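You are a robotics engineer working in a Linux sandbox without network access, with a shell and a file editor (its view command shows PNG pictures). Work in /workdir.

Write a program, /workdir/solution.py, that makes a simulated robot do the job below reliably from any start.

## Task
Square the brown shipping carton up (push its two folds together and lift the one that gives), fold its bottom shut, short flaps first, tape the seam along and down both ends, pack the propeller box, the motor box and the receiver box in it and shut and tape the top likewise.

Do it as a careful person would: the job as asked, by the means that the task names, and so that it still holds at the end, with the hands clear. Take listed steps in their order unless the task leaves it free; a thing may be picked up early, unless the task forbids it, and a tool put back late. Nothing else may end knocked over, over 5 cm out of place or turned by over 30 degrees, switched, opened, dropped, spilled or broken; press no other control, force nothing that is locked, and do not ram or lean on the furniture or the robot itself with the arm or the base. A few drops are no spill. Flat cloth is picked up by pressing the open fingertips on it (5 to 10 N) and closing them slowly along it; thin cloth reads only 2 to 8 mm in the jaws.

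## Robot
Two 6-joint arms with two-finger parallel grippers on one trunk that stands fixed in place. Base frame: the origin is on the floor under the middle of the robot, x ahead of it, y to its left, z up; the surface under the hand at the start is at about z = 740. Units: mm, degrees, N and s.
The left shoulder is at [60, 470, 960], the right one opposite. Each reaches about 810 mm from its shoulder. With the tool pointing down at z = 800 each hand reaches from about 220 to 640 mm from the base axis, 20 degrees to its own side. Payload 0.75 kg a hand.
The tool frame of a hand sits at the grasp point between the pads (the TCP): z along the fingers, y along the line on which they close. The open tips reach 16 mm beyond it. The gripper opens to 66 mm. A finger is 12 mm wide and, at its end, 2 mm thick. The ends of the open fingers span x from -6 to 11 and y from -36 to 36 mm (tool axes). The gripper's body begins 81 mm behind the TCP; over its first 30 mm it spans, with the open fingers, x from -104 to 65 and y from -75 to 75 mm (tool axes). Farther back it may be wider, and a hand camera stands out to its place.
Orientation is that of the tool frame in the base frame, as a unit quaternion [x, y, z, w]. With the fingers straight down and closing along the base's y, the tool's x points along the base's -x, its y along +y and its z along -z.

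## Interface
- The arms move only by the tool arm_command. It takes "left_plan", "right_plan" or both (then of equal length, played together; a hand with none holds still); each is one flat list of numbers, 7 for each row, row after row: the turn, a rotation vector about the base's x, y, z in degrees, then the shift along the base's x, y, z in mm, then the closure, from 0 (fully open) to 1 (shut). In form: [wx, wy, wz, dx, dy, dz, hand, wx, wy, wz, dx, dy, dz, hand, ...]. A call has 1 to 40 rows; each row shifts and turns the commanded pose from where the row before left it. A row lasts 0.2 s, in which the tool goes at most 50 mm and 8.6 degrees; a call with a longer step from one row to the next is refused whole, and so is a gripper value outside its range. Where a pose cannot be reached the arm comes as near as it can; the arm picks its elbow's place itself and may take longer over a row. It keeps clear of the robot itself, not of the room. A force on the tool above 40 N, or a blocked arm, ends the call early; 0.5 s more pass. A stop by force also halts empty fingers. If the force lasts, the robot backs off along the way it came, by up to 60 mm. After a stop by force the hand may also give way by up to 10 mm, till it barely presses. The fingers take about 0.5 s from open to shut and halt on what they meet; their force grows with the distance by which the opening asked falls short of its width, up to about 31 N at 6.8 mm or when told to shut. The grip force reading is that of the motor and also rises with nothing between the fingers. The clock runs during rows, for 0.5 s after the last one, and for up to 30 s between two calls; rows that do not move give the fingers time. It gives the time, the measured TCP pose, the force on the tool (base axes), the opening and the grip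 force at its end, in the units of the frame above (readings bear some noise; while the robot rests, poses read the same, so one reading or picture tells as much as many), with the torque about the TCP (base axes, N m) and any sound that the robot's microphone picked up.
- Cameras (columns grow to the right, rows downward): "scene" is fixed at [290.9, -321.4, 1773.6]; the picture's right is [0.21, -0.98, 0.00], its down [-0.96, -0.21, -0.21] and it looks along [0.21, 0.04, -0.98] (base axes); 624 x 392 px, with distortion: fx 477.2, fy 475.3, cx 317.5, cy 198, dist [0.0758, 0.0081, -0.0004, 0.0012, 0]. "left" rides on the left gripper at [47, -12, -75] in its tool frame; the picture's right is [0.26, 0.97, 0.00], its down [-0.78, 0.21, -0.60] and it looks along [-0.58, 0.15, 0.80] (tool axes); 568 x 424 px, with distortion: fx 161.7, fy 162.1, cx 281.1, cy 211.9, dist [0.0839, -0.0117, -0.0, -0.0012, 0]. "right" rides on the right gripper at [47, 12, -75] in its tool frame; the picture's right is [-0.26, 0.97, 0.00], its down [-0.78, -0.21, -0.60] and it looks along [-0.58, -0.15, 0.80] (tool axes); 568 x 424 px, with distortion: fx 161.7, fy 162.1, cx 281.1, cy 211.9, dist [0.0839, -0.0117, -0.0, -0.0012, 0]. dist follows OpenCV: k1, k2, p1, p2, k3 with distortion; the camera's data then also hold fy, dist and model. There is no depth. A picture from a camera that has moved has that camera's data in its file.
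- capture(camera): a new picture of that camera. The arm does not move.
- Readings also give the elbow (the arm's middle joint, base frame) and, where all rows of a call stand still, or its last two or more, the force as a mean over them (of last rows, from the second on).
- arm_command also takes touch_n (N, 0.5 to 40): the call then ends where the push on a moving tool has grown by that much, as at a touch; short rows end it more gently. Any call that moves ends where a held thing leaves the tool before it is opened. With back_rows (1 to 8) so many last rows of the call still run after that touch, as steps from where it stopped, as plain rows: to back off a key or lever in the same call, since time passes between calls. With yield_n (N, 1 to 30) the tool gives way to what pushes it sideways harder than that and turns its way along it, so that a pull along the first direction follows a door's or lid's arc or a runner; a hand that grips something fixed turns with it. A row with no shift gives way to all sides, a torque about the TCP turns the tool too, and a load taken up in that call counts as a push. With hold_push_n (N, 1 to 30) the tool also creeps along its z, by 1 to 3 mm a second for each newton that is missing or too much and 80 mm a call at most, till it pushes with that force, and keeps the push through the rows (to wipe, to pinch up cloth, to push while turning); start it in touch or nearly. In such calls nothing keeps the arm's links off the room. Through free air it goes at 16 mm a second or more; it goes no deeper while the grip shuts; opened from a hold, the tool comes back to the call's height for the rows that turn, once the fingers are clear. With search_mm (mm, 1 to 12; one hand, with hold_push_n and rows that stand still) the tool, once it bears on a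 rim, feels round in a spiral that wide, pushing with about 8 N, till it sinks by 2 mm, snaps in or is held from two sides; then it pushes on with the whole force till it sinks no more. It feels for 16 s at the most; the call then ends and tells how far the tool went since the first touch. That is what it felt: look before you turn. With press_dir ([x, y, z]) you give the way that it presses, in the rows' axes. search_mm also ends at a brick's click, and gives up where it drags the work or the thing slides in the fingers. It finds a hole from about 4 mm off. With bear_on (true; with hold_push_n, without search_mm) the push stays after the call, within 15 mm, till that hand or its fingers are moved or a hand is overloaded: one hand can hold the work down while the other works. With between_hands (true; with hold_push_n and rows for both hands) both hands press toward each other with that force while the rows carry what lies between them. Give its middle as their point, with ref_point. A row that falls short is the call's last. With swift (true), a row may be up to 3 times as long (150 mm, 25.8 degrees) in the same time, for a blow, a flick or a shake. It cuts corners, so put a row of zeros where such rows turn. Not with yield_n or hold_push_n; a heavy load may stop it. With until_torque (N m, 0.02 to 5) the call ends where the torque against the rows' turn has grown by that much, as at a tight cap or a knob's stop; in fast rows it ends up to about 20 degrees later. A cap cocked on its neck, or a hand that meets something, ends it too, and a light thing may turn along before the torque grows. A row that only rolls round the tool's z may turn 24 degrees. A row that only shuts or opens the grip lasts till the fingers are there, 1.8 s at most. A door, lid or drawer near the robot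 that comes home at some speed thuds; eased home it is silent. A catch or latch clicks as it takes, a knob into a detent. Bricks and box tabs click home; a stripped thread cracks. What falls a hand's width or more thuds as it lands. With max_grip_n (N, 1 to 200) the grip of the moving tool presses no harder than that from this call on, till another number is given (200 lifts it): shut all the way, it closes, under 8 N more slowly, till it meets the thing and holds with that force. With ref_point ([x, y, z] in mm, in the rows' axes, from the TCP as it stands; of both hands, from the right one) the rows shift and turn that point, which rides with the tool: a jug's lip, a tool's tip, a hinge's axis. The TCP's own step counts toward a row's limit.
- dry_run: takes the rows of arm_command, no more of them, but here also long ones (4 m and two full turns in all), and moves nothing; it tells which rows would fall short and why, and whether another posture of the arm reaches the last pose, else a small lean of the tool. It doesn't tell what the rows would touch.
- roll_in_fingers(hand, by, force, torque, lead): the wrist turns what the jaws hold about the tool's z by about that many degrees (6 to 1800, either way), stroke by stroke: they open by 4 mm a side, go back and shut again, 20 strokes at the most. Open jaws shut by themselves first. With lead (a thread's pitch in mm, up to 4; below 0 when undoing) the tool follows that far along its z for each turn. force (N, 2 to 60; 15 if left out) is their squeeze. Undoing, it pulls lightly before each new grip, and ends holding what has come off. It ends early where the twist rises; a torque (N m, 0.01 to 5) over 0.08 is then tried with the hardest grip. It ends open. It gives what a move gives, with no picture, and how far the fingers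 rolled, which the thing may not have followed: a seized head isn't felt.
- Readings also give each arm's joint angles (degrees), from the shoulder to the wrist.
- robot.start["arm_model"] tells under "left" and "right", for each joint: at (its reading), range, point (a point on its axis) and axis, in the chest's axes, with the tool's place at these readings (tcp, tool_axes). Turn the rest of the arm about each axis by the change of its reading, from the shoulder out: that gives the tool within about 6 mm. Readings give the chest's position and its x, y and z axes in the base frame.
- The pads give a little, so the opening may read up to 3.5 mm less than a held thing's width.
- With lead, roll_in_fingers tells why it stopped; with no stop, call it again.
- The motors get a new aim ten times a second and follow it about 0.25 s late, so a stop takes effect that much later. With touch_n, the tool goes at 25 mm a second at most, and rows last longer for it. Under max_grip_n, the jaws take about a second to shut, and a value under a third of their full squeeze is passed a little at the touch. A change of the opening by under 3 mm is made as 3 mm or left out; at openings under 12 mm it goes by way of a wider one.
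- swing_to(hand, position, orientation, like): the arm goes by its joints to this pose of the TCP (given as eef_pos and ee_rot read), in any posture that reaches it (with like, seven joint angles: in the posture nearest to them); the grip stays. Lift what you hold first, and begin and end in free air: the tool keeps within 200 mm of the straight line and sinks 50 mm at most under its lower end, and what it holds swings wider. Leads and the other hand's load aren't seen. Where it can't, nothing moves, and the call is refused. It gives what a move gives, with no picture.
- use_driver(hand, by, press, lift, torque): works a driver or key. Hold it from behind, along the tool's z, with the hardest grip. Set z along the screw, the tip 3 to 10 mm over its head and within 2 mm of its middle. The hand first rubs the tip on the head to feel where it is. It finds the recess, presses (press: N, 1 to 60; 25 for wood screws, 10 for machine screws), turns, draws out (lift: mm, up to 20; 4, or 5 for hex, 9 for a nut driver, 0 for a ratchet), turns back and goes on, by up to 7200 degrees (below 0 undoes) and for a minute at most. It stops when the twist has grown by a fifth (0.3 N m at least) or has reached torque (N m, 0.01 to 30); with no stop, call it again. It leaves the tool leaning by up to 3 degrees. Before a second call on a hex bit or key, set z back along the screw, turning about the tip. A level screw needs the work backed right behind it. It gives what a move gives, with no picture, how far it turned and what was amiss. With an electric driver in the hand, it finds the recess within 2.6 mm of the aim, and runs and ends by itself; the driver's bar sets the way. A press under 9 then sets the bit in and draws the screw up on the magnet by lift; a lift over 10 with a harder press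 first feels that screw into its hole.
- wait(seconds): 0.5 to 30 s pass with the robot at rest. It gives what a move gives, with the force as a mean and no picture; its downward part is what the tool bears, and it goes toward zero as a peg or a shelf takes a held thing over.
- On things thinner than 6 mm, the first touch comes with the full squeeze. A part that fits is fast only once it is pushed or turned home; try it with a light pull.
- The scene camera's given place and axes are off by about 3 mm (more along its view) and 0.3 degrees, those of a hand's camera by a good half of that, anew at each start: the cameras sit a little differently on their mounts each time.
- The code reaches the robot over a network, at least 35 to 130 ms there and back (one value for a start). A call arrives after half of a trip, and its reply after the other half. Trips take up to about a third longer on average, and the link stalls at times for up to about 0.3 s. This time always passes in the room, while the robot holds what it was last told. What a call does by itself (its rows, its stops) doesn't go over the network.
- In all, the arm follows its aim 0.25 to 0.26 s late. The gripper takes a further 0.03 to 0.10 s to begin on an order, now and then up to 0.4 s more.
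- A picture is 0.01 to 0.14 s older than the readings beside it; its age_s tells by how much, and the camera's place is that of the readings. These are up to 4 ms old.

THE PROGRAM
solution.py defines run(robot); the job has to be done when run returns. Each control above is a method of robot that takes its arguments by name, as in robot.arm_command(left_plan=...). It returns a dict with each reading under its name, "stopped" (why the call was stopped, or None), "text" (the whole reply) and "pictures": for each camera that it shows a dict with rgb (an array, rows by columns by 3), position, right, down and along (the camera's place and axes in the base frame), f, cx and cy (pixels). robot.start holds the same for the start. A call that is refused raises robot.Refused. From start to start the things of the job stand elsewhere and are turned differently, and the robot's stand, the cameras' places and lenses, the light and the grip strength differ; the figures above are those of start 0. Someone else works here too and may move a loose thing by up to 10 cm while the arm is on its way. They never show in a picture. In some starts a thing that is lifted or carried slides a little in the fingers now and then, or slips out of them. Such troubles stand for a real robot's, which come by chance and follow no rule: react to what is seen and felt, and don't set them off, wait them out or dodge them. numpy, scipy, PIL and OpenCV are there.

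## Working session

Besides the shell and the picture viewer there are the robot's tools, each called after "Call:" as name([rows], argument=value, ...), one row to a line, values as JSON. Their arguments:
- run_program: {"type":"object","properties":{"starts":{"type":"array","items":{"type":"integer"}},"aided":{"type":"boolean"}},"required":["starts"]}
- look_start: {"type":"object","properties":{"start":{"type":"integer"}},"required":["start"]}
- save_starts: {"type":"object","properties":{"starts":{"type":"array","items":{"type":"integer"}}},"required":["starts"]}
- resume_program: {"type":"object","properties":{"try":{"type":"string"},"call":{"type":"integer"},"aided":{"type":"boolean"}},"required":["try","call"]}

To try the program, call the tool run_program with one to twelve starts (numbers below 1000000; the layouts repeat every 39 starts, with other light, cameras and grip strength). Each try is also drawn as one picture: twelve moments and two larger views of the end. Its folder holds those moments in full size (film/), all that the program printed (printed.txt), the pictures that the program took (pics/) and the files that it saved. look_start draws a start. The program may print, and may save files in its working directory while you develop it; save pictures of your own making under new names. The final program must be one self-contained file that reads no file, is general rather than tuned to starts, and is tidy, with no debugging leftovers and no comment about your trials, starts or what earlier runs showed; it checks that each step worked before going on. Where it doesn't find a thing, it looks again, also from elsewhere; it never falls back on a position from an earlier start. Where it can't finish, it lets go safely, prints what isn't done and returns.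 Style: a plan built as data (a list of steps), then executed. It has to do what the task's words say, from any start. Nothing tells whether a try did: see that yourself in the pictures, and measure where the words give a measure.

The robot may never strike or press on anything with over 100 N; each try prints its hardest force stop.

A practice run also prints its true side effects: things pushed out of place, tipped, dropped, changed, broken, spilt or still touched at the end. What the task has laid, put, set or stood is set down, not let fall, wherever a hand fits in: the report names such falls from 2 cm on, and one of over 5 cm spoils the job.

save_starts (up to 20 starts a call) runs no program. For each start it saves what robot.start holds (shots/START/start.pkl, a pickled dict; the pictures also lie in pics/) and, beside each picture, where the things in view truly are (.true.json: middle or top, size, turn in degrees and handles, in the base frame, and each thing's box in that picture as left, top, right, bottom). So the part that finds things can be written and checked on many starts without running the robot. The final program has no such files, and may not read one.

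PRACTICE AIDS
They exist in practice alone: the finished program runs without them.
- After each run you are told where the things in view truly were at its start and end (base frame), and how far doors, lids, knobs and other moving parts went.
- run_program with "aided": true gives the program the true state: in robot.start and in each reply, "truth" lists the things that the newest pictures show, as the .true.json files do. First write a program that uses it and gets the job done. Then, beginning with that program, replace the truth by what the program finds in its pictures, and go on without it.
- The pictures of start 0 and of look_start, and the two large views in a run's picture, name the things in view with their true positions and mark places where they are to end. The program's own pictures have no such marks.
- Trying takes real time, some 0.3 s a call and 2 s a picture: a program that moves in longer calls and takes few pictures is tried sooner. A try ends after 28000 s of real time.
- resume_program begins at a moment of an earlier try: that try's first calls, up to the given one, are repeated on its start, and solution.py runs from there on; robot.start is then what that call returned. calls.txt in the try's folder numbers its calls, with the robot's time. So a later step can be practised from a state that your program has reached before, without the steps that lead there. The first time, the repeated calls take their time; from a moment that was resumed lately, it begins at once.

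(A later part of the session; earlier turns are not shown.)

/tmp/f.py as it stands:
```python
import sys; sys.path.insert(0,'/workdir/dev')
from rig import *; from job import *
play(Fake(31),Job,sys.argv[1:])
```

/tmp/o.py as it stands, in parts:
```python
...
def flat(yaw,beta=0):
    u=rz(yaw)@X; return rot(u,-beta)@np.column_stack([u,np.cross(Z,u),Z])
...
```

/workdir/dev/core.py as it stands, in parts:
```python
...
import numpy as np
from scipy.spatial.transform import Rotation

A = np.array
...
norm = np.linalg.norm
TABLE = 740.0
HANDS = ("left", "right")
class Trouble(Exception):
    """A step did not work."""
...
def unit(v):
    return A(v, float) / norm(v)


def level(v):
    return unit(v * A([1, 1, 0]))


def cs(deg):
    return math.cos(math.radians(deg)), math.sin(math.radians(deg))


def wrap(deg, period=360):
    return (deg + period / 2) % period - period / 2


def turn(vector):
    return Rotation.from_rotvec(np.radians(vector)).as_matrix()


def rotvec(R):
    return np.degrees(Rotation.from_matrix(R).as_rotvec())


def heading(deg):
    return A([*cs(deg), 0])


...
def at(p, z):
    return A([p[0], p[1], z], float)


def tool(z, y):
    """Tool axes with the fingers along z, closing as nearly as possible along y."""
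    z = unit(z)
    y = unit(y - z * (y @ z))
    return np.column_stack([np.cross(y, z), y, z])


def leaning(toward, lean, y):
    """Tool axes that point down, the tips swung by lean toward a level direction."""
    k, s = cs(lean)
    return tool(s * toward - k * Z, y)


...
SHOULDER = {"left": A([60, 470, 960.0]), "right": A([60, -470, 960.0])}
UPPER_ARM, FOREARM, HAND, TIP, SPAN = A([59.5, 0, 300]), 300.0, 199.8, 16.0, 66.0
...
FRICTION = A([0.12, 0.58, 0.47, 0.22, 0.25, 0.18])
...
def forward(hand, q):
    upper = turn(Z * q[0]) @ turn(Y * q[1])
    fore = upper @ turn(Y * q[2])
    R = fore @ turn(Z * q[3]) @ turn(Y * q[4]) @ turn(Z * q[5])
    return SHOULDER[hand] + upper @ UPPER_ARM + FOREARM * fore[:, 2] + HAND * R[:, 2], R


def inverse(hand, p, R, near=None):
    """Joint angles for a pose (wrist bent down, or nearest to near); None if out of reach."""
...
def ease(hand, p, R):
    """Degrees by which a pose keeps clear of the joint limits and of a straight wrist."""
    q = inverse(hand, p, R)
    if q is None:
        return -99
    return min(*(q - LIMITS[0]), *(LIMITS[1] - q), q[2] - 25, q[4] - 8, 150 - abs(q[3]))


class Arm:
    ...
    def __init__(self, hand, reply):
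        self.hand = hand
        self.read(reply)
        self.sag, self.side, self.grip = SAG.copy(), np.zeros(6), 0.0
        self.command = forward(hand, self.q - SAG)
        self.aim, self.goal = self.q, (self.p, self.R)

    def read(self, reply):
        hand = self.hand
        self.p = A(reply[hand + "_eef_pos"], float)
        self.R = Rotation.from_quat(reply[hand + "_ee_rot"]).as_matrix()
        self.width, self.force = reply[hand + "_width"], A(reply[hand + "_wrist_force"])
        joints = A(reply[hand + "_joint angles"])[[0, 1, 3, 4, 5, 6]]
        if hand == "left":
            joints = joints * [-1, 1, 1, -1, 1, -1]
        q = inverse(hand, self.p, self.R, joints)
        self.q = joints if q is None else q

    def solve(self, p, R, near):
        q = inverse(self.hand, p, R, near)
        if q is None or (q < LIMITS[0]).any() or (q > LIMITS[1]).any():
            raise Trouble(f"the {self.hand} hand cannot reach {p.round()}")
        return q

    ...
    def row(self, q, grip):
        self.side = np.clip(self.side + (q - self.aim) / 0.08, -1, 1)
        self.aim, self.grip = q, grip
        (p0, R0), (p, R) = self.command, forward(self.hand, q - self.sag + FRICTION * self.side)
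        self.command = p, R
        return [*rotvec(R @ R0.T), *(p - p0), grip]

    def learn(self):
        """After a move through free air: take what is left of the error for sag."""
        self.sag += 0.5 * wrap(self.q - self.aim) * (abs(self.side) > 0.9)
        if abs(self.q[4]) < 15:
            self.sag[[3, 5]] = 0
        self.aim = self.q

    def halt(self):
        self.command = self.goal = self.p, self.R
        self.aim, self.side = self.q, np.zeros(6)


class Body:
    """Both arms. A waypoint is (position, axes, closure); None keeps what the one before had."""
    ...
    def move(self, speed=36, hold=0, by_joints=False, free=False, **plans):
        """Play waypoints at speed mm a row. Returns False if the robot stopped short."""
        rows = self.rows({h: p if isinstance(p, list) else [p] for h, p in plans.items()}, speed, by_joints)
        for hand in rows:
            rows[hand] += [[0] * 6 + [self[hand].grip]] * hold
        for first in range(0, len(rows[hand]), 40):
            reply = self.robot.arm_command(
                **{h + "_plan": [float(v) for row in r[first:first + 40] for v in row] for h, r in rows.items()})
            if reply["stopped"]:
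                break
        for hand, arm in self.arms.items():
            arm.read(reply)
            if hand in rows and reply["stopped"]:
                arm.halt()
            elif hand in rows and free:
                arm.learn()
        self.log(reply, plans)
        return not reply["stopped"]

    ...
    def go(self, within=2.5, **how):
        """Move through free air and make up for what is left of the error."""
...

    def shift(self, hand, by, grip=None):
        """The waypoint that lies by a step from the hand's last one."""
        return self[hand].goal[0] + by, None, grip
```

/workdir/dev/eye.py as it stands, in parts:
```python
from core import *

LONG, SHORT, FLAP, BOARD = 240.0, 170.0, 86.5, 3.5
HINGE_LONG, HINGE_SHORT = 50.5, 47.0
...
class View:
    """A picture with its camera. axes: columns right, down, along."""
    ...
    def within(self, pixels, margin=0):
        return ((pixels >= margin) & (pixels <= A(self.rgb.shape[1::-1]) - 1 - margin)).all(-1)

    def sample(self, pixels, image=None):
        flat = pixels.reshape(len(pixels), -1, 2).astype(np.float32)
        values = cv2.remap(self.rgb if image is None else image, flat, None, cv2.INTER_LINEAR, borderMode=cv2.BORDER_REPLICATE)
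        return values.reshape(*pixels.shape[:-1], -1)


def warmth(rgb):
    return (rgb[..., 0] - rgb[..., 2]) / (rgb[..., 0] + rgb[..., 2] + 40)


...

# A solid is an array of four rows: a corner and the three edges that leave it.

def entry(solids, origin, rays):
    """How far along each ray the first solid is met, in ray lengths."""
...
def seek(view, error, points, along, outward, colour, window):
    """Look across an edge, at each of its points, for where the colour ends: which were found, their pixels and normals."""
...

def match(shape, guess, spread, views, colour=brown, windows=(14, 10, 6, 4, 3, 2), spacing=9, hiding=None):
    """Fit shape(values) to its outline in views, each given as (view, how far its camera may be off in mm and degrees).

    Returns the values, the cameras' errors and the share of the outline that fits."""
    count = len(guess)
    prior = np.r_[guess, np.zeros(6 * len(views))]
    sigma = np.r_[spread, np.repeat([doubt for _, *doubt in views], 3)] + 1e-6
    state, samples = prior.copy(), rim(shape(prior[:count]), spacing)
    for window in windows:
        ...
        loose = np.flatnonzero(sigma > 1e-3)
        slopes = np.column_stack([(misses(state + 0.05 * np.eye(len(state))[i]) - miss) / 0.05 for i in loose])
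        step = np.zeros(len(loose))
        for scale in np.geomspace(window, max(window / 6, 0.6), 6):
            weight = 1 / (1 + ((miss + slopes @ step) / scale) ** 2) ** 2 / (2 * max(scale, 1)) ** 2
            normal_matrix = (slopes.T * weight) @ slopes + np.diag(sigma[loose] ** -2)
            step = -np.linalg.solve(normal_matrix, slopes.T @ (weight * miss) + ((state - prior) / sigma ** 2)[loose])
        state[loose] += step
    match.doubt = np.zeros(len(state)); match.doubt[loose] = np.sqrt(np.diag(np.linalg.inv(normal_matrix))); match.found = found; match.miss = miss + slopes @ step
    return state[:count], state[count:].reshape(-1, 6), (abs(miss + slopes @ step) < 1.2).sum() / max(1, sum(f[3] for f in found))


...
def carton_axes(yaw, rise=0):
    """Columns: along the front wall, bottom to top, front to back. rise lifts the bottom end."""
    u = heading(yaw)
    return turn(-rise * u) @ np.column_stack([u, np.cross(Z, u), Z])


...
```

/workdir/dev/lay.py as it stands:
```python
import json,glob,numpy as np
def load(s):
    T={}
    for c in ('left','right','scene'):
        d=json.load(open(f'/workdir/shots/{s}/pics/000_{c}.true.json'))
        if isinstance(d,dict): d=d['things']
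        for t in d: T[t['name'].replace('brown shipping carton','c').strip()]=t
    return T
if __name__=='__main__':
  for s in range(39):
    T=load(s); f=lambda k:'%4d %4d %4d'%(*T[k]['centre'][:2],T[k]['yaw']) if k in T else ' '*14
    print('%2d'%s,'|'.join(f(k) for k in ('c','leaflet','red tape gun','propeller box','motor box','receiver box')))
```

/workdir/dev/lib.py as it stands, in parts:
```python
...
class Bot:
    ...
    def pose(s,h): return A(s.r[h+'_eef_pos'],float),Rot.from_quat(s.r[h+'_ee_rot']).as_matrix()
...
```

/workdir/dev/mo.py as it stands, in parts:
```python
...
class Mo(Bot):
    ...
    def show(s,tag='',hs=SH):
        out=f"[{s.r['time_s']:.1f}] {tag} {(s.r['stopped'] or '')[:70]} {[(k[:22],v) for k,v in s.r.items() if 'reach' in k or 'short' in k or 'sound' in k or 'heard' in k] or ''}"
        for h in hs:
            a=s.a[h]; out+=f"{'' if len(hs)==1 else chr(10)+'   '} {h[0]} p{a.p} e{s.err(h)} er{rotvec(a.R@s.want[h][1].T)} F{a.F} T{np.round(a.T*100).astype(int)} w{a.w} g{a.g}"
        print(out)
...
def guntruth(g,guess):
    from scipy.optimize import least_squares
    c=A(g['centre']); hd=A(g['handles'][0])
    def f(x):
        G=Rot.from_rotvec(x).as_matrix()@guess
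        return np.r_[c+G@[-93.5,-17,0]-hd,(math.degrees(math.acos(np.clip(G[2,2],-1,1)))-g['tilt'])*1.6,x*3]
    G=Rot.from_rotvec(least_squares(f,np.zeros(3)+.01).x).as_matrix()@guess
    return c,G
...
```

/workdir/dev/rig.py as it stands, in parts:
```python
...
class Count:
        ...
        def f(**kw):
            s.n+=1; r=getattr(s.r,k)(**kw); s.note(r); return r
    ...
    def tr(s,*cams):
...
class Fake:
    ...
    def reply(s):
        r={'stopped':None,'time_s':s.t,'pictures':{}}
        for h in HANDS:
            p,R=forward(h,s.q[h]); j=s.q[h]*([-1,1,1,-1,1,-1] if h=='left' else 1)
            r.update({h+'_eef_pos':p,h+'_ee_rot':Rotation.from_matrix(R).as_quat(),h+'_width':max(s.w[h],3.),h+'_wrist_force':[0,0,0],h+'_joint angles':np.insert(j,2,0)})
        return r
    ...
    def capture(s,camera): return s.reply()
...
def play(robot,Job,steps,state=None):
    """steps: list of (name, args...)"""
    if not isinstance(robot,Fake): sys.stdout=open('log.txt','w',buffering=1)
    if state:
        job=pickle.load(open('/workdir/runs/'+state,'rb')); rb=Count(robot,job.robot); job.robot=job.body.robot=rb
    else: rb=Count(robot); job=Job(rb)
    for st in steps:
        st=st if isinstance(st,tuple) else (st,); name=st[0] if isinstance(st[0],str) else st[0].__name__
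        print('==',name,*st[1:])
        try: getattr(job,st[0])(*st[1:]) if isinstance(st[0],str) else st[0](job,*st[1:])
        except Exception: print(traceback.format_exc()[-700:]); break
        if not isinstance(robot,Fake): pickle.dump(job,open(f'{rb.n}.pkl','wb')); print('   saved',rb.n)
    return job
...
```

```bash
cd /workdir; python3 - <<'E'
s=open('dev/core.py').read()
s=s.replace('''        self.hand = hand
        self.read(reply)
''','''        self.hand, self.offset = hand, np.zeros(6)
        self.read(reply)
''')
a=s.index('    def read(self, reply):'); b=s.index('    def solve(')
s=s[:a]+'''    def read(self, reply):
        hand = self.hand
        self.width, self.force = reply[hand + "_width"], A(reply[hand + "_wrist_force"])
        joints = A(reply[hand + "_joint angles"])[[0, 1, 3, 4, 5, 6]]
        if hand == "left":
            joints = joints * [-1, 1, 1, -1, 1, -1]
        q = inverse(hand, A(reply[hand + "_eef_pos"]), Rotation.from_quat(reply[hand + "_ee_rot"]).as_matrix(), joints)
        self.q = (joints if q is None else q) + self.offset
        self.p, self.R = forward(hand, self.q)

    def correct(self, by):
        """Take into account that the joints truly stand by this much beyond their readings."""
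        self.offset, self.q, self.aim = self.offset + by, self.q + by, self.aim + by
        self.goal = self.p, self.R = forward(self.hand, self.q)

'''+s[b:]
s=s.replace("forward(self.hand, q - self.sag + FRICTION * self.side)","forward(self.hand, q - self.offset - self.sag + FRICTION * self.side)")
s=s.replace("        self.sag += 0.5 * wrap(self.q - self.aim) * (abs(self.side) > 0.9)","        gain = 0.5 if norm(self.p - self.goal[0]) < 6 else 0.85\n        self.sag += gain * wrap(self.q - self.aim) * (abs(self.side) > 0.9)")
s=s.replace("        self.command = self.goal = self.p, self.R\n","        self.command, self.goal = forward(self.hand, self.q - self.offset), (self.p, self.R)\n")
s=s.replace("from scipy.spatial.transform","from scipy.optimize import least_squares\nfrom scipy.spatial.transform")
open('dev/core.py','w').write(s)
s=open('dev/eye.py').read()
s=s.replace('''def warmth(rgb):''','''    def shift(self, error):
        self.place, self.axes = self.place + error[:3], turn(error[3:]) @ self.axes

    def plan(self, z):
        """The picture as a map of the plane at this height, on the points of MAP."""
        pixels = self.pixels(np.dstack([MAP, np.full(MAP.shape[:2], z)]).reshape(-1, 3)).reshape(MAP.shape)
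        return self.sample(pixels) * self.within(pixels)[..., None]


CELL = 4
MAP = np.dstack(np.meshgrid(np.arange(80, 840, CELL), np.arange(-860, 560, CELL), indexing="ij")).astype(float)


def best_rectangle(score, length, width, yaws):
    """Middle, yaw and worth of the rectangle that holds the most of a map's score and has the least round it."""
    reach = int(math.hypot(length, width) / 2 / CELL) + 4
    grid = CELL * np.dstack(np.mgrid[-reach:reach + 1, -reach:reach + 1])
    best = None, None, -1
    for yaw in yaws:
        beyond = (abs(grid @ turn(Z * yaw)[:2, :2]) - [length / 2, width / 2]).max(2)
        inside, border = beyond < 0, (beyond > 2) & (beyond < 14)
        worth = cv2.filter2D(score.astype(np.float32), -1, inside / inside.sum() - 0.5 * border / border.sum(),
                             borderType=cv2.BORDER_CONSTANT)
        if worth.max() > best[2]:
            best = MAP.reshape(-1, 2)[worth.argmax()], yaw, worth.max()
    return best


def warmth(rgb):''').replace('''-1)


    def shift''','''-1)

    def shift''')
s=s.replace('''# A solid is''','''def dark(rgb):
    return np.clip((120 - rgb.mean(-1)) / 60, 0, 1)


# A solid is''')
s=s.replace('''    match.doubt = np.zeros''','''    miss = miss + slopes @ step
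    match.doubt = np.zeros''').replace("match.miss = miss + slopes @ step","match.miss = miss")
s=s.replace("    return state[:count], state[count:].reshape(-1, 6), (abs(miss + slopes @ step) < 1.2).sum() / max(1, sum(f[3] for f in found))",
'''    edges = [(np.einsum("ni,nij->nj", samples[1][k], solids[samples[0][k]]), seen, normal) for k, seen, normal, _ in found]
    return Fit(state[:count], (abs(miss) < 1.2).sum() / max(40, sum(f[3] for f in found)), state[count:].reshape(-1, 6), edges)''')
s=s.replace("def match(",'''Fit = namedtuple("Fit", "values share errors edges")


def match(''').replace("from core import *","from collections import namedtuple\nfrom core import *")
s+='''

# ---------------------------------------------------------------- the cameras

# Edges of the open fingers as the right hand's camera sees them (tool axes): from, to, outward.
FINGER_EDGES = A([
    [[9.1, -36.8, 12.7], [13.8, -47.2, -10.7], X], [[-2.8, -33.4, 8.8], [-7.8, -33.3, -14.8], -X],
    [[9.9, 37.1, 9.9], [14.0, 46.8, -11.4], X], [[-2.0, 32.5, 5.2], [-4.6, 32.5, -23.1], -X],
    [[5.1, -33.2, 15.7], [2.2, -33.2, 15.7], Z], [[6.4, 32.5, 15.7], [2.8, 32.5, 15.7], Z]])


def gaps(view, error, points, seen, normal):
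    return ((view.pixels(points, error) - seen) * normal).sum(1)


def mount_error(hand, shots):
    """How far a hand's camera sits from its given place (tool axes), by where the fingers show."""
    start, end, outward = np.tile(FINGER_EDGES * [1, -1 if hand == "left" else 1, 1], (7, 1, 1)).swapaxes(0, 1)
    points = start + np.repeat(np.linspace(0, 1, 7), len(FINGER_EDGES))[:, None] * (end - start)
    shift = np.zeros(3)
    for window in (10, 5, 3):
        found = []
        for view, q in shots:
            p, R = forward(hand, q)
            good, *edge = seek(view, np.r_[R @ shift, 0, 0, 0], p + points @ R.T, (end - start) @ R.T / 20, outward @ R.T, dark, window)
            found.append((view, R, p + points[good] @ R.T, *edge))
        shift = least_squares(
            lambda x: np.concatenate([gaps(view, np.r_[R @ x, 0, 0, 0], *edge) for view, R, *edge in found] + [x / 2]),
            shift, loss="soft_l1", f_scale=0.5).x
    return shift


def joint_errors(scene, shots, flat):
    """The errors of both arms' joint readings and of the scene camera that make all views of the flat carton agree."""
    middle = A([*flat[:2], TABLE])
    found = [(None, scene, None, match(blank, flat, [0, 0, 0], [(scene, 1, 0.1)], windows=(3, 2)).edges[0])]
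    for hand in HANDS:
        for view, q in shots[hand]:
            fit = match(blank, flat, [0, 0, 0], [(view, 15, 4)], windows=(30, 22, 14, 8, 5, 3, 2))
            print('   view', hand, q.round(), fit.errors[0], round(fit.share, 2), len(fit.edges[0][0]))
            if fit.share > 0.4:
                found.append((hand, view, q, fit.edges[0]))
    if min(sum(entry[0] == hand for entry in found) for hand in HANDS) < 3:
        raise Trouble("the hands' cameras do not make out the flat carton")
    spread = A([1.2, 0.6, 0.6, 2.5, 2.5, 2.5] * 2 + [3, 3, 4, 0.3, 0.3, 0.3] + [20, 20, 2])

    def misses(x):
        parts = [x / spread]
        for hand, view, q, (points, *edge) in found:
            error = x[12:18]
            if hand:
                (p0, R0), (p, R) = forward(hand, q), forward(hand, q + x[6 * HANDS.index(hand):][:6])
                error = np.r_[p + R @ R0.T @ (view.place - p0) - view.place, rotvec(R @ R0.T)]
            moved = middle + (points - middle) @ turn(Z * x[20]).T + [x[18], x[19], 0]
            miss = gaps(view, error, moved, *edge)
            parts.append(np.arcsinh(2 * miss) / (8 if hand else 4))
        return np.concatenate(parts)

    result = least_squares(misses, np.zeros(len(spread)), max_nfev=40)
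    print('   bundle', result.x, np.median(abs(np.sinh(result.fun[21:] * 8) / 2)), result.nfev)
    return {"left": result.x[:6], "right": result.x[6:12], "scene": result.x[12:18]}


class Eyes:
    def __init__(self, robot, body):
        self.robot, self.body, self.scene_error, self.mounts = robot, body, np.zeros(6), {}
        for hand in HANDS:
            view, arm = View(robot.start["pictures"][hand]), body[hand]
            self.mounts[hand] = arm.R.T @ (view.place - arm.p), arm.R.T @ view.axes

    def look(self, camera="scene"):
        reply = self.robot.capture(camera=camera)
        view = View(reply["pictures"][camera])
        if camera == "scene":
            view.shift(self.scene_error)
        else:
            arm, (place, axes) = self.body[camera], self.mounts[camera]
            arm.read(reply)
            view.place, view.axes = arm.p + arm.R @ place, arm.R @ axes
        return view

    def calibrate(self, scene, shots, flat):
        for hand in HANDS:
            shift = mount_error(hand, shots[hand]); print('   mount', hand, shift)
            self.mounts[hand] = self.mounts[hand][0] + shift, self.mounts[hand][1]
            for view, q in shots[hand]:
                view.place = view.place + forward(hand, q)[1] @ shift
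        errors = joint_errors(scene, shots, flat)
        self.scene_error = self.scene_error + errors["scene"]
        for hand in HANDS:
            self.body[hand].correct(errors[hand])


def find_blank(view):
    """x, y and yaw of the flat carton's front wall, or None."""
    tone = warmth(view.plan(TABLE + 10))
    middle, yaw, worth = best_rectangle((tone > 0.1) & (tone < 0.42), LONG + SHORT, 274, range(-138, -41, 3))
    fit = match(blank, [*(middle - SHORT / 2 * heading(yaw)[:2]), yaw], [15, 15, 4], [(view, 0, 0)], windows=(10, 6, 4, 3, 2))
    find_blank.info = worth, fit.share
    return fit.values if worth > 0.35 and fit.share > 0.35 else None
'''
open('dev/eye.py','w').write(s)
E
cat > /tmp/b.py <<'E'
import sys; sys.path.insert(0,'/workdir/dev')
from rig import *; from eye import *
import lay,glob
for s in range(39):
    S=pickle.load(open(f'/workdir/shots/{s}/start.pkl','rb')); v=View(S['pictures']['scene']); x=find_blank(v); T=lay.load(s)
    t=None
    if 'c' in T: t=A([*T['c']['centre'][:2],T['c']['yaw']])
    print(s,x,'%.2f %.2f'%find_blank.info,None if t is None or x is None else x-t, v.place.round(), end=' | ' if s%2==0 else '\n')
E
time python3 /tmp/b.py
```

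```text
0 [ 495.1 -249.7  -82.7] 0.82 0.67 [-4.9 -5.7  0.3] [ 291. -321. 1774.] | 1 [ 382.4 -167.8 -100.6] 0.93 0.85 None [ 239.  127. 1728.]
2 [ 261.2 -124.3  -90.3] 0.78 0.50 [ 3.2 -3.3 -0.3] [ 237.  132. 1737.] | 3 [ 426.  -106.8  -89.6] 0.71 0.90 [-9.  -1.8  0.4] [  -8. -160. 2054.]
4 [ 352.1 -121.8  -87.6] 0.93 0.93 [-5.9  0.2 -0.6] [ 230. -367. 1709.] | 5 [ 365.6 -230.2  -93.8] 0.99 0.98 [3.6 1.8 0.2] [  33. -217. 1728.]
6 [ 492.1 -152.  -123.2] 0.70 0.80 None [  88.   10. 2101.] | 7 [356.9 -86.7 -89. ] 0.67 0.79 [-1.1  0.3  1. ] [ -35.  133. 2039.]
8 [ 379.8 -100.5  -83.1] 0.67 0.76 [ 6.8 -0.5 -0.1] [ 151. -194. 1763.] | 9 [386.2 -99.  -90.1] 0.73 0.93 [ 1.2  6.  -0.1] [ 233.  -83. 1766.]
10 [ 380.4 -101.5  -89.5] 0.75 0.80 [-4.6  3.5  0.5] [  39.   14. 1711.] | 11 [ 388.1 -157.1  -89.7] 0.85 0.93 [ 3.1 -2.1  0.3] [ 225.   64. 1752.]
12 [ 294.1 -158.8  -79.2] 0.92 0.68 [0.1 9.2 0.8] [  68. -254. 1747.] | 13 [ 431.5 -157.   -89.6] 0.71 0.80 None [  78.   56. 2060.]
14 [ 411.6 -209.3 -105.1] 0.79 0.72 None [ 164. -330. 1753.] | 15 [ 498.9 -231.5 -111.4] 0.79 0.82 None [ 134.  113. 2086.]
16 [ 442.4 -139.7  -94.6] 0.83 0.77 [-2.6  7.3  0.4] [ 326.  -65. 1823.] | 17 [ 465.4 -114.4  -71.1] 0.92 0.95 [-0.6 -4.4 -0.1] [ 350.  105. 1752.]
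18 [ 414.1 -166.4 -111.1] 0.86 0.67 [-6.9  0.6 -0.1] [  85.  -98. 1701.] | 19 [ 385.3 -227.   -63.7] 0.91 0.86 [-2.7  5.   0.3] [ -40.   54. 2064.]
20 [370.2  23.2 -87.8] 0.77 0.70 [ 1.2 -2.8  0.2] [ -18. -109. 2098.] | 21 [ 481.7 -187.4 -110.7] 0.78 0.90 None [ 292.   75. 1752.]
22 [ 339.   -68.9 -101.5] 0.93 0.73 [ 3.  10.1  0.5] [ -48. -348. 2055.] | 23 [ 439.  -151.7  -89.9] 0.74 0.94 [4.  3.3 0.1] [  79.   53. 2074.]
24 [ 400.6 -165.   -93.4] 0.67 0.86 [ 0.6 -5.   0.6] [ -32.  -30. 2069.] | 25 [497.2 -22.4 -93.6] 0.73 0.80 [ 1.2 -0.4  0.4] [ 151.  166. 1705.]
26 [458.  -82.7 -74.8] 0.80 0.80 [-1.   3.3  0.2] [ 234.  -45. 1731.] | 27 [ 455.4 -111.2 -114.8] 0.89 0.84 None [ 311. -380. 1721.]
28 [ 291.2 -132.1  -76.3] 0.78 0.59 [-0.8  0.9 -0.3] [-150. -245. 2047.] | 29 [ 435.9 -147.8  -89.9] 0.98 0.94 [0.9 7.2 0.1] [ 212. -838. 1353.]
30 [ 436.8 -233.5 -123.4] 0.72 0.81 [2.8 3.5 0.6] [ 271. -104. 1748.] | 31 [415.9 -49.  -87.1] 0.83 0.79 [-0.1 -3.  -0.1] [ 251. -224. 1772.]
32 [ 521.1 -213.1  -93.5] 0.97 0.75 None [ 117. -765. 1458.] | 33 [ 381.7 -120.8  -74. ] 0.67 0.90 [ -6.3 -10.8   0. ] [  88.   17. 2095.]
34 [ 454.1 -139.1  -99.7] 0.69 0.63 None [ -36. -710. 1867.] | 35 [ 331.5 -188.5  -90.3] 0.96 0.68 [ 4.5 -2.5 -0.3] [  18. -150. 1738.]
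36 [ 493.1 -170.2  -95.2] 0.98 0.99 None [  86. -848. 1913.] | 37 [ 420.  -118.1  -74.2] 0.69 0.84 [8.  8.9 0.8] [   0.  142. 2093.]
38 [ 492.5 -284.2 -111.5] 0.80 0.88 None [ 115.  105. 1955.] | 
real	0m8.163s
user	0m8.078s
sys	0m0.183s
```

```bash
cd /workdir; cat > dev/job.py <<'E'
import sys; sys.path.insert(0,'/workdir/dev')
from eye import *

SIDE = {"left": 1, "right": -1}
AWAY = {hand: (A([250, 400 * SIDE[hand], 1040.0]), leaning(X, 10, Y)) for hand in HANDS}


def survey_poses(hand, middle, gaze, count=5):
    """Poses on the hand's own side that show it the flat carton, with the wrist set as differently as may be."""
    rng, options = np.random.default_rng(0), []
    while len(options) < 40:
        p = rng.uniform([250, 140, 900], [390, 240, 990]) * [1, SIDE[hand], 1] + max(middle[1], -230) * Y
        toward = turn(Z * rng.uniform(-60, 60)) @ level(middle - SHOULDER[hand])
        R = leaning(toward, rng.uniform(0, 55), turn(Z * rng.uniform(-100, 100)) @ np.cross(Z, toward))
        if R @ gaze @ unit(middle - p) > 0.87 and ease(hand, p, R) > 12:
            options.append((inverse(hand, p, R), p, R))
    chosen = options[:1]
    while len(chosen) < count:
        chosen.append(max(options, key=lambda o: min(norm((o[0] - c[0]) * [2, 2, 2, 1, 2, 0.7]) for c in chosen)))
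    return [pose[1:] for pose in sorted(chosen, key=lambda c: c[0][5])]


def flap_grip(hinge, axes, outward, bend, fan, reach):
    """Pose for pinching a long bottom flap; outward is +1 for the back one and -1 for the front one."""
    u, n, h = axes.T
    k, s = cs(bend)
    along, normal = -k * n + outward * s * h, s * n + outward * k * h
    k, s = cs(fan)
    return hinge + reach * along, tool(-k * along - outward * s * u, -normal)


class Job:
    BACK_AT, FRONT_AT, BACK_FAN, FRONT_FAN, REACH = 175, 88, 4, 28, 78

    def __init__(self, robot):
        self.robot, self.body = robot, Body(robot)
        self.eyes = Eyes(robot, self.body)

    def see_blank(self):
        flat = find_blank(self.eyes.look())
        print('   blank', flat, self.robot.truth.get('c', {}).get('centre'), self.robot.truth.get('c', {}).get('yaw'))
        return flat

    def calibrate(self):
        body, eyes = self.body, self.eyes
        scene = eyes.look()
        flat = find_blank(scene)
        middle = at(flat, TABLE) + SHORT / 2 * heading(flat[2])
        shots = {hand: [] for hand in HANDS}
        for left, right in zip(*(survey_poses(hand, middle, eyes.mounts[hand][1][:, 2]) for hand in HANDS)):
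            body.go(left=left, right=right, by_joints=True, within=99)
            for hand in HANDS:
                shots[hand].append((eyes.look(hand), body[hand].q))
        eyes.calibrate(scene, shots, flat)

    def opening_grips(self, middle, yaw, rise, angle, back_bend, front_bend):
        axes = carton_axes(yaw, rise)
        u, n, h = axes.T
        k, s = cs(angle)
        across = SHORT * (k * u + s * h)
        origin = at(middle - across / 2, TABLE + 2 + (HINGE_LONG + FLAP) * cs(rise)[1])
        hinge = origin - HINGE_LONG * n
        return (flap_grip(hinge + self.FRONT_AT * u + 2 * h, axes, -1, front_bend, self.FRONT_FAN, self.REACH),
                flap_grip(hinge + (self.BACK_AT - SHORT) * u + across + 5 * h, axes, 1, back_bend, self.BACK_FAN, self.REACH))

    def catch_flap(self):
        body = self.body
        flat = self.see_blank()
        origin, axes = at(flat, TABLE), carton_axes(flat[2])
        u, n, _ = axes.T
        spot = origin + 90 * u + 20 * n + 13 * Z
        toward = level(spot - SHOULDER["left"] - 120 * X)
        hold = leaning(toward, 48, np.cross(Z, toward))
        spot -= TIP * hold[:, 2]
        hinge = origin + self.BACK_AT * u - HINGE_LONG * n + 11 * Z
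        R = flap_grip(hinge, axes, 1, 71, self.BACK_FAN, 0)[1]
        near_tip = TIP * R[:, 2] + SPAN / 2 * R[:, 1]
        start = at(hinge - (FLAP + 10) * n, TABLE + 3.5) - near_tip
        body.go(left=(spot + 90 * Z, hold, 0), right=(start + 110 * Z, R, 0), by_joints=True, within=9)
        body.go(left=(spot + 12 * Z,), right=(start + 12 * Z,))
        body.move(left=(spot - 11 * Z,), right=(start,), speed=6)
        self.robot.tr('right')
        body.move(right=(start + 18 * n,), speed=6)
        self.robot.tr('right')
        for bend, depth in ((10, 8), (25, 10), (40, 12), (55, 16), (66, 20)):
            k, s = cs(bend)
            edge = hinge + FLAP * (s * Z - k * n)
            body.move(right=(edge + depth * R[:, 2] - near_tip + 4 * n,), speed=9)
            self.robot.tr('right')
        p, R = flap_grip(hinge, axes, 1, 68, self.BACK_FAN, self.REACH)
        body.move(right=(p, R, 1), speed=9, hold=2)
        self.robot.tr('right', 'scene')

    def pull_open(self):
        body = self.body
        body.move(left=body.shift("left", 70 * Z - 60 * body["left"].R[:, 2]))
        (p, R), back = self.opening_grips(A([345, -85, 0]), -88, 45, 2, 42, 0)
        body.go(left=(p - 150 * R[:, 2], R, 0.45), by_joints=True, within=9)
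        body.go(right=back, speed=20)
        body.go(left=(p - 55 * R[:, 2], R, 0.45))
        self.robot.tr('left', 'right', 'scene')
        body.go(left=(p,), speed=12)
        self.robot.tr('left')
        body.move(left=(None, None, 1), hold=3)
        self.robot.tr('left')
        for stage in (((338, -82), -92, 50, 10, 35, 0), ((335, -80), -97, 55, 20, 30, 0), ((335, -80), -105, 64, 33, 27, 3), ((335, -80), -112, 72, 45, 25, 5), ((338, -75), -119, 82, 58, 22, 8),
                      ((340, -70), -125, 90, 70, 20, 10)):
            front, back = self.opening_grips(at(stage[0], 0), *stage[1:])
            body.move(left=front, right=back, speed=12)
            self.robot.tr()
E
python3 - <<'E'
s=open('/workdir/dev/rig.py').read()
s=s.replace("job.robot=job.body.robot=rb","job.robot=job.body.robot=job.eyes.robot=rb")
s=s.replace("r={'stopped':None,'time_s':s.t,'pictures':{}}","r={'stopped':None,'time_s':s.t,'pictures':s.start['pictures']}")
open('/workdir/dev/rig.py','w').write(s)
E
cat > solution.py <<'E'
import sys; sys.path.insert(0,'/workdir/dev')
from rig import *; from job import *
def run(robot):
    play(robot,Job,['calibrate','catch_flap','pull_open'])
E
python3 /tmp/f.py calibrate | grep hh;python3 /tmp/f.py catch_flap pull_open | grep -v '^\[' | head -5
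```

```text
        hh 146 plat 83 tab 147 thing 999 l[-66  24 100  64  41  -6] q6>41 r[  13  -31  148   22   32 -137] q6>32
        hh 234 plat 82 tab 143 thing 999 l[-54   7 110 -25  32  10] q6>32 r[ 33  -4 119   0  53 -85] q6>34
        hh 233 plat 104 tab 138 thing 999 l[-42  30  89 -52  60  22] q6>34 r[ 26 -22 143  39  42 -44] q6>42
        hh 243 plat 110 tab 143 thing 999 l[-54  40  48  -1  86  35] q6>62 r[ -3  -3 128  47  71 -18] q6>44
        hh 257 plat 74 tab 167 thing 999 l[-42  12 112 -61  22 156] q6>22 r[ 47 -32 152 -39  44  -9] q6>44
== catch_flap
   blank [415.9 -49.  -87.1] [416.0, -46.0, 742.0] -87.0
        hh 46 plat 63 tab 109 thing 999 l[-55  54  56 -21  24  27] q6>24 r[ 51  -1 131 -20  36 -28] q6>35
        hh 66 plat 22 tab 31 thing 999 l[-55  62  55 -30  17  36] q6>17 r[ 51  16 135 -41  17  -4] q6>17
        hh 67 plat 22 tab 8 thing 999 l[-55  65  54 -33  16  39] q6>16 r[ 51  18 135 -47  15   2] q6>15
```

Call:
run_program(starts=[31], aided=true)

```text
start 31: the program ran to its end; ended at 6 s after 3 calls; force stops 0; side effects: none; picture: runs/033_start31/film.png
truly, at the start (base frame, mm): brown shipping carton middle [416.0, -46.0, 742.0], turned -87.0 degrees; propeller box middle [431.0, 207.0, 757.0], turned -108.0 degrees; brown shipping carton inside top [371.0, -48.0, 828.0], turned -87.0 degrees; motor box middle [327.0, 258.0, 760.0], turned 94.0 degrees; receiver box middle [642.0, 177.0, 755.0], turned 137.0 degrees; brown shipping carton left bottom flap middle [324.0, -15.0, 749.0], turned to 0.0 degrees (shut 90.0, open 0.0); brown shipping carton front bottom flap middle [322.0, -50.0, 742.0], turned to 0.0 degrees (shut 90.0, open 0.0); brown shipping carton left wall middle [414.0, -11.0,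 749.0], turned to 2.0 degrees (shut 90.0, open 0.0); brown shipping carton back bottom flap middle [330.0, -220.0, 752.0], turned to 0.0 degrees (shut 90.0, open 0.0); brown shipping carton left top flap middle [504.0, -6.0, 749.0], turned to 0.0 degrees (shut 90.0, open 0.0); brown shipping carton back wall middle [424.0, -215.0, 752.0], turned to 178.0 degrees (shut 90.0, open 0.0); brown shipping carton front top flap middle [510.0, -41.0, 742.0], turned to 0.0 degrees (shut 90.0, open 0.0); brown shipping carton back top flap middle [518.0, -211.0, 752.0], turned to 0.0 degrees (shut 90.0, open 0.0)
truly, at the end (base frame, mm): brown shipping carton middle [416.0, -46.0, 742.0], turned -87.0 degrees; propeller box middle [431.0, 207.0, 757.0], turned -108.0 degrees; brown shipping carton inside top [371.0, -48.0, 828.0], turned -87.0 degrees; motor box middle [327.0, 258.0, 760.0], turned 94.0 degrees; receiver box middle [642.0, 177.0, 755.0], turned 137.0 degrees; brown shipping carton left wall middle [414.0, -11.0, 749.0], turned to 2.0 degrees (shut 90.0, open 0.0); brown shipping carton left bottom flap middle [324.0, -15.0, 749.0], turned to 0.0 degrees (shut 90.0, open 0.0); brown shipping carton front bottom flap middle [322.0, -50.0, 742.0], turned to 0.0 degrees (shut 90.0, open 0.0); brown shipping carton left top flap middle [504.0, -6.0, 749.0], turned to 0.0 degrees (shut 90.0, open 0.0); brown shipping carton front top flap middle [510.0, -41.0, 742.0], turned to 0.0 degrees (shut 90.0, open 0.0); brown shipping carton right bottom flap middle [336.0, -255.0, 745.0], turned to -0.0 degrees (shut 90.0, open 0.0); brown shipping carton back bottom flap middle [330.0, -220.0, 752.0], turned to 0.0 degrees (shut 90.0, open 0.0); red tape gun middle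 [443.0, -466.0, 769.0], turned 22.0 degrees; brown shipping carton right wall middle [426.0, -251.0, 745.0], turned to 2.0 degrees (shut 90.0, open 0.0); brown shipping carton back wall middle [424.0, -215.0, 752.0], turned to 178.0 degrees (shut 90.0, open 0.0); brown shipping carton right top flap middle [516.0, -246.0, 745.0], turned to -0.0 degrees (shut 90.0, open 0.0)
truly, parts that move: brown shipping carton left bottom flap turns from 90 (shut) to 0 (open) degrees: 0 at the start, 0 to 0 on the way, 0 at the end; brown shipping carton front bottom flap turns from 90 (shut) to 0 (open) degrees: 0 at the start, 0 to 0 on the way, 0 at the end; brown shipping carton left wall turns from 90 (shut) to 0 (open) degrees: 2 at the start, 2 to 2 on the way, 2 at the end; brown shipping carton back bottom flap turns from 90 (shut) to 0 (open) degrees: 0 at the start, 0 to 0 on the way, 0 at the end; brown shipping carton left top flap turns from 90 (shut) to 0 (open) degrees: 0 at the start, 0 to 0 on the way, 0 at the end; brown shipping carton back wall turns from 90 (shut) to 0 (open) degrees: 178 at the start, 178 to 178 on the way, 178 at the end; brown shipping carton front top flap turns from 90 (shut) to 0 (open) degrees: 0 at the start, 0 to 0 on the way, 0 at the end; brown shipping carton back top flap turns from 90 (shut) to 0 (open) degrees: 0 at the start, 0 to 0 on the way, 0 at the end
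```

```bash
cd /workdir; dev/L
```

```text
/workdir/runs/033_start31
== calibrate
[2 6s]  L p[380 44 912] e[-1 0 -3] r[0 0 0] F[-1 1 3] w66 R p[312 -370 948] e[1 -1 3] r[0 0 0] F[7 1 1] w66
Traceback (most recent call last):
  File "/workdir/dev/rig.py", line 75, in play
    try: getattr(job,st[0])(*st[1:]) if isinstance(st[0],str) else st[0](job,*st[1:])
         ~~~~~~~~~~~~~~~~~~^^^^^^^^^
  File "/workdir/dev/job.py", line 53, in calibrate
    shots[hand].append((eyes.look(hand), body[hand].q))
                        ~~~~~~~~~^^^^^^
  File "/workdir/dev/eye.py", line 298, in look
    arm.read(reply)
    ~~~~~~~~^^^^^^^
  File "/workdir/dev/core.py", line 125, in read
    self.width, self.force = reply[hand + "_width"], A(reply[hand + "_wrist_force"])
                             ~~~~~^^^^^^^^^^^^^^^^^
KeyError: 'left_width'
```

```bash
cd /workdir; python3 - <<'E'
s=open('/workdir/dev/eye.py').read()
s=s.replace('''        reply = self.robot.capture(camera=camera)
        view = View(reply["pictures"][camera])''','''        view = View(self.robot.capture(camera=camera)["pictures"][camera])''').replace("            arm.read(reply)\n","")
open('/workdir/dev/eye.py','w').write(s)
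E
```

```text
(no output)
```

Call:
run_program(starts=[31], aided=true)

```text
start 31: the program ran to its end; ended at 62 s after 63 calls; force stops 1, the hardest at 40 N; side effects: none; picture: runs/034_start31/film.png
truly, at the start (base frame, mm): brown shipping carton middle [416.0, -46.0, 742.0], turned -87.0 degrees; propeller box middle [431.0, 207.0, 757.0], turned -108.0 degrees; brown shipping carton inside top [371.0, -48.0, 828.0], turned -87.0 degrees; motor box middle [327.0, 258.0, 760.0], turned 94.0 degrees; receiver box middle [642.0, 177.0, 755.0], turned 137.0 degrees; brown shipping carton left bottom flap middle [324.0, -15.0, 749.0], turned to 0.0 degrees (shut 90.0, open 0.0); brown shipping carton front bottom flap middle [322.0, -50.0, 742.0], turned to 0.0 degrees (shut 90.0, open 0.0); brown shipping carton left wall middle [414.0, -11.0, 749.0], turned to 2.0 degrees (shut 90.0, open 0.0); brown shipping carton back bottom flap middle [330.0, -220.0, 752.0], turned to 0.0 degrees (shut 90.0, open 0.0); brown shipping carton left top flap middle [504.0, -6.0, 749.0], turned to 0.0 degrees (shut 90.0, open 0.0); brown shipping carton back wall middle [424.0, -215.0, 752.0], turned to 178.0 degrees (shut 90.0, open 0.0); brown shipping carton front top flap middle [510.0, -41.0, 742.0], turned to 0.0 degrees (shut 90.0, open 0.0); brown shipping carton back top flap middle [518.0, -211.0, 752.0], turned to 0.0 degrees (shut 90.0, open 0.0)
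truly, at the end (base frame, mm): brown shipping carton middle [419.0, -45.0, 742.0], turned -86.0 degrees; propeller box middle [431.0, 207.0, 757.0], turned -108.0 degrees; brown shipping carton inside top [375.0, -48.0, 828.0], turned -86.0 degrees; motor box middle [327.0, 258.0, 760.0], turned 94.0 degrees; receiver box middle [642.0, 177.0, 755.0], turned 137.0 degrees; brown shipping carton back wall middle [431.0, -214.0, 752.0], turned to 178.0 degrees (shut 90.0, open 0.0); brown shipping carton back bottom flap middle [338.0, -221.0, 752.0], turned to -1.1 degrees (shut 90.0, open 0.0); brown shipping carton left bottom flap middle [327.0, -16.0, 749.0], turned to 0.0 degrees (shut 90.0, open 0.0); brown shipping carton back top flap middle [525.0, -207.0, 752.0], turned to 0.0 degrees (shut 90.0, open 0.0); brown shipping carton front bottom flap middle [326.0, -51.0, 742.0], turned to 0.0 degrees (shut 90.0, open 0.0); brown shipping carton left wall middle [417.0, -9.0, 749.0], turned to 2.0 degrees (shut 90.0, open 0.0); brown shipping carton front top flap middle [513.0, -38.0, 742.0], turned to 0.2 degrees (shut 90.0, open 0.0); brown shipping carton left top flap middle [506.0, -3.0, 749.0], turned to 0.0 degrees (shut 90.0, open 0.0); red tape gun middle [443.0, -466.0, 769.0], turned 22.0 degrees; leaflet middle [783.0, -198.0, 873.0], turned -93.0 degrees
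truly, parts that move: brown shipping carton left bottom flap turns from 90 (shut) to 0 (open) degrees: 0 at the start, 0 to 0 on the way, 0 at the end; brown shipping carton front bottom flap turns from 90 (shut) to 0 (open) degrees: 0 at the start, 0 to 0 on the way, 0 at the end; brown shipping carton left wall turns from 90 (shut) to 0 (open) degrees: 2 at the start, 2 to 2 on the way, 2 at the end; brown shipping carton back bottom flap turns from 90 (shut) to 0 (open) degrees: 0 at the start, -1.1 to 0 on the way, -1.1 at the end; brown shipping carton left top flap turns from 90 (shut) to 0 (open) degrees: 0 at the start, 0 to 0 on the way, 0 at the end; brown shipping carton back wall turns from 90 (shut) to 0 (open) degrees: 178 at the start, 178 to 178 on the way, 178 at the end; brown shipping carton front top flap turns from 90 (shut) to 0 (open) degrees: 0 at the start, 0 to 0.2 on the way, 0.2 at the end; brown shipping carton back top flap turns from 90 (shut) to 0 (open) degrees: 0 at the start, 0 to 0 on the way, 0 at the end
```

```bash
cd /workdir; dev/L
```

```text
/workdir/runs/034_start31
== calibrate
[2 6s]  L p[380 44 912] e[-1 0 -3] r[0 0 0] F[-1 1 3] w66 R p[312 -370 948] e[1 -1 3] r[0 0 0] F[7 1 1] w66
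[5 10s]  L p[301 65 946] e[1 1 -1] r[0 0 0] F[6 -8 0] w66 R p[354 -283 936] e[0 0 -2] r[0 0 0] F[-7 -4 -2] w66
[8 13s]  L p[340 33 905] e[1 0 2] r[0 -1 0] F[-6 6 2] w66 R p[271 -275 941] e[1 0 2] r[0 0 0] F[7 4 -1] w66
[11 16s]  L p[385 13 969] e[-1 0 -2] r[0 0 0] F[-10 13 -5] w66 R p[335 -347 948] e[0 0 -1] r[0 0 0] F[-7 1 0] w66
[14 21s]  L p[389 84 944] e[0 -1 0] r[0 0 0] F[9 -7 -2] w66 R p[278 -367 934] e[0 1 1] r[0 0 0] F[5 5 1] w66
   mount left [ 0.6 -0.9  1.9]
   mount right [0.7 1.1 0.3]
   view left [-66.  24. 100.  65.  42.  -7.] [ 4.4  2.2  3.8  2.3 -0.3 -0.2] 0.85 128
   view left [-54.   8. 110. -24.  32.   9.] [ 1.2 -1.2 -1.3  0.8 -0.7 -2. ] 0.93 187
   view left [-42.  30.  89. -52.  60.  23.] [ 2.9  0.5  2.3 -0.9 -0.4 -1.9] 0.78 188
   view left [-54.  39.  48.  -1.  86.  35.] [ 4.   0.3  3.   0.8  0.6 -2.3] 0.9 235
   view left [-42.  12. 112. -61.  22. 156.] [ 3.7 -2.1  0.7  0.2 -0.6 -2. ] 0.8 113
   view right [  13.  -31.  148.   22.   32. -137.] [-0.1 -1.9  4.9 -4.6 -3.6  5. ] 0.91 194
   view right [ 33.  -3. 119.  -1.  53. -85.] [-0.2  4.1  4.2 -3.  -4.1  5.6] 0.78 217
   view right [ 26. -22. 143.  39.  42. -44.] [-4.7 -5.3 -5.4 -3.5 -4.7  5. ] 0.9 227
   view right [ -3.  -3. 128.  47.  71. -18.] [-8.  -4.5 -6.7 -4.4 -2.   4.9] 0.88 191
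   view right [ 47. -32. 152. -40.  44.  -8.] [ 0.8  2.5  4.9 -2.5 -4.   6. ] 0.82 130
   bundle [ 0.6 -0.  -0.1 -0.3  1.1  2.6  2.2  0.1 -0.4 -4.5 -1.2 -1.7  0.2  0.9  2.4  0.2 -0.1  0.2  1.9  4.2  0.2] 0.33027656943584094 16
   saved 16
== catch_flap
   blank [417.8 -44.6 -86.9] [416.0, -46.0, 742.0] -87.0
[18 26s]  L p[437 -121 851] e[-1 1 -3] r[0 0 0] F[-8 10 2] w66 R p[306 -227 878] e[0 0 -1] r[0 0 0] F[-5 -5 1] w66
[19 27s]  L p[439 -122 773] e[1 1 -2] r[0 0 0] F[-8 9 5] w66 R p[306 -227 781] e[0 0 0] r[0 0 0] F[1 2 4] w66
[20 28s]  L p[439 -122 774] e[1 0 -2] r[0 0 0] F[6 -6 -4] w66
[21 29s]  L p[443 -127 770] e[5 -5 17] r[-2 -1 0] F[-5 6 11] w66 R p[306 -227 769] e[-1 0 0] r[0 0 1] F[-4 -2 10] w66
    truth [416.0, -46.0, 742.0] -87.0 0 BW=178 LW=2
[23 31s] stopped in row 3 (right hand): the force on the tool passed  R p[311 -223 769] e[0 0 0] r[0 0 0] F[-2 -2 7] w66
    truth [416.0, -46.0, 742.0] -87.0 0 BW=178 LW=2
[25 32s]  R p[327 -222 787] e[3 3 2] r[1 0 0] F[-1 -1 -7] w66
    truth [419.0, -45.0, 742.0] -86.0 0 BW=178 LW=2
[27 33s]  R p[334 -222 806] e[2 3 2] r[1 0 -1] F[-1 -1 -6] w66
    truth [419.0, -45.0, 742.0] -86.0 0 BW=178 LW=2
[29 35s]  R p[347 -223 823] e[3 1 2] r[1 0 0] F[-1 0 -7] w66
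    truth [419.0, -45.0, 742.0] -86.0 0 BW=178 LW=2
[31 36s]  R p[365 -220 836] e[3 3 4] r[1 0 -1] F[-5 -4 0] w66
    truth [419.0, -45.0, 742.0] -86.0 0 BW=178 LW=2
[33 37s]  R p[380 -220 839] e[2 2 2] r[1 0 -1] F[-6 -4 1] w66
    truth [419.0, -45.0, 742.0] -86.0 0 BW=178 LW=2
[35 39s]  R p[350 -221 826] e[3 3 2] r[1 0 0] F[7 6 -4] w0
    truth [419.0, -45.0, 742.0] -86.0 0 BW=178 LW=2
   saved 37
== pull_open
[38 40s]  L p[422 -84 874] e[3 -3 12] r[-1 -1 0] F[7 -9 -6] w66
[39 44s]  L p[161 -26 1040] e[3 -2 15] r[0 0 -1] F[0 -10 0] w36
[40 46s]  L p[159 -22 1031] e[1 2 7] r[-1 0 0] F[0 -1 4] w36
[41 48s]  R p[317 -174 962] e[3 3 2] r[1 0 -1] F[-6 -6 -2] w0
[42 49s]  R p[317 -176 960] e[3 1 0] r[0 0 -1] F[7 7 0] w0
[43 50s]  R p[315 -175 960] e[1 1 0] r[0 0 0] F[8 8 1] w0
[44 51s]  L p[219 -66 966] e[0 1 0] r[0 0 0] F[0 8 0] w36
    truth BW=178 LW=2
[48 53s]  L p[253 -91 930] e[0 0 -2] r[0 0 0] F[-2 9 1] w36
    truth [419.0, -45.0, 742.0] -86.0 0 BW=178 LW=2
[50 54s]  L p[252 -92 929] e[-1 -1 -2] r[0 0 0] F[-1 -2 -2] w0
    truth [419.0, -45.0, 742.0] -86.0 0 BW=178 LW=2
[52 55s]  L p[244 -83 940] e[-2 0 -7] r[1 0 0] F[2 -12 -2] w0 R p[311 -170 986] e[1 0 0] r[0 0 0] F[1 2 -5] w0
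    truth [419.0, -45.0, 742.0] -86.0 0 BW=178 LW=2
[54 57s]  L p[236 -76 954] e[-3 0 -7] r[1 1 0] F[2 -12 -1] w0 R p[317 -165 1011] e[1 -2 1] r[0 0 0] F[-6 -7 -3] w0
    truth [419.0, -45.0, 742.0] -86.0 0 BW=178 LW=2
[56 58s]  L p[232 -71 973] e[-2 -1 -7] r[1 1 0] F[1 -2 -6] w0 R p[339 -161 1032] e[0 0 1] r[0 0 0] F[-6 -7 -4] w0
    truth [419.0, -45.0, 742.0] -86.0 0 BW=178 LW=2
[58 59s]  L p[228 -69 988] e[-3 -1 -5] r[1 2 0] F[-3 5 -3] w0 R p[363 -161 1037] e[0 0 1] r[0 0 -1] F[-8 -7 -6] w0
    truth [419.0, -45.0, 742.0] -86.0 0 BW=178 LW=2
[60 60s]  L p[230 -66 1001] e[-2 -1 -2] r[1 2 1] F[-4 10 -2] w0 R p[391 -161 1025] e[0 1 1] r[0 0 -1] F[-10 -7 -4] w0
    truth [419.0, -45.0, 742.0] -86.0 0 BW=178 LW=2
[62 62s]  L p[230 -68 1005] e[-2 -2 -1] r[1 2 1] F[-5 11 -2] w0 R p[412 -161 1005] e[0 1 2] r[0 0 -1] F[-8 -4 -1] w0
    truth [419.0, -45.0, 742.0] -86.0 0 BW=178 LW=2
   saved 63
```

```bash
cd /workdir; python3 - <<'E'
s=open('/workdir/dev/core.py').read()
s=s.replace('''            if hand in rows and reply["stopped"]:''','''            if reply["stopped"]:''')
s=s.replace('''def leaning(''','''def lowest(R, width=66):
    """How far the fingertips reach below the grasp point."""
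    return -min(R[2] @ [x, y * (width / 2 + 3), 16] for x in (-3, 10) for y in (-1, 1))


def leaning(''')
open('/workdir/dev/core.py','w').write(s)
s=open('/workdir/dev/job.py').read()
a=s.index("        spot -= TIP * hold"); b=s.index("        self.robot.tr('right')\n        for bend")
s=s[:a]+'''        spot = at(spot - TIP * hold[:, 2], spot[2] + lowest(hold))
        hinge = origin + self.BACK_AT * u - HINGE_LONG * n + 11 * Z
        R = flap_grip(hinge, axes, 1, 66, self.BACK_FAN, 0)[1]
        near_tip = TIP * R[:, 2] + SPAN / 2 * R[:, 1]
        start = at(hinge - (FLAP + 7) * n - near_tip, TABLE + lowest(R))
        body.go(left=(spot + 90 * Z, hold, 0), right=(start + 110 * Z, R, 0), by_joints=True, within=9)
        body.go(left=(spot + 10 * Z,), right=(start + 10 * Z,))
        body.move(left=(spot - 14 * Z,), right=(start,), speed=6)
        start[2] = body["right"].p[2]
        self.robot.tr('right')
        body.move(right=[(start + 2 * Z,), (start + 8 * n + 3.5 * Z,), (start + 15 * n + 5 * Z,)], speed=4)
'''+s[b:]
s=s.replace("((10, 8), (25, 10), (40, 12), (55, 16), (66, 20))","((10, 6), (25, 8), (40, 12), (55, 16), (66, 20))")
open('/workdir/dev/job.py','w').write(s)
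E
cat > solution.py <<'E'
import sys; sys.path.insert(0,'/workdir/dev')
from rig import *; from job import *
def run(robot):
    play(robot,Job,['catch_flap','pull_open'],'034_start31/16.pkl')
E
python3 /tmp/f.py catch_flap | grep -v '^\[' | head -7
```

```text
== catch_flap
   blank [415.9 -49.  -87.1] [416.0, -46.0, 742.0] -87.0
        hh 47 plat 59 tab 116 thing 999 l[-55  53  56 -20  25  26] q6>25 r[ 53  -2 133 -30  33 -17] q6>33
        hh 72 plat 17 tab 31 thing 999 l[-55  61  56 -29  18  35] q6>17 r[ 53  16 137 -65  17  21] q6>17
        hh 73 plat 16 tab 12 thing 999 l[-55  64  54 -32  16  39] q6>16 r[ 53  19 137 -71  16  28] q6>16
        hh 64 plat 16 tab 12 thing 999 r[ 51  19 135 -66  16  19] q6>16
        hh 68 plat 32 tab 12 thing 999 r[ 51  16 135 -57  18  11] q6>17
```

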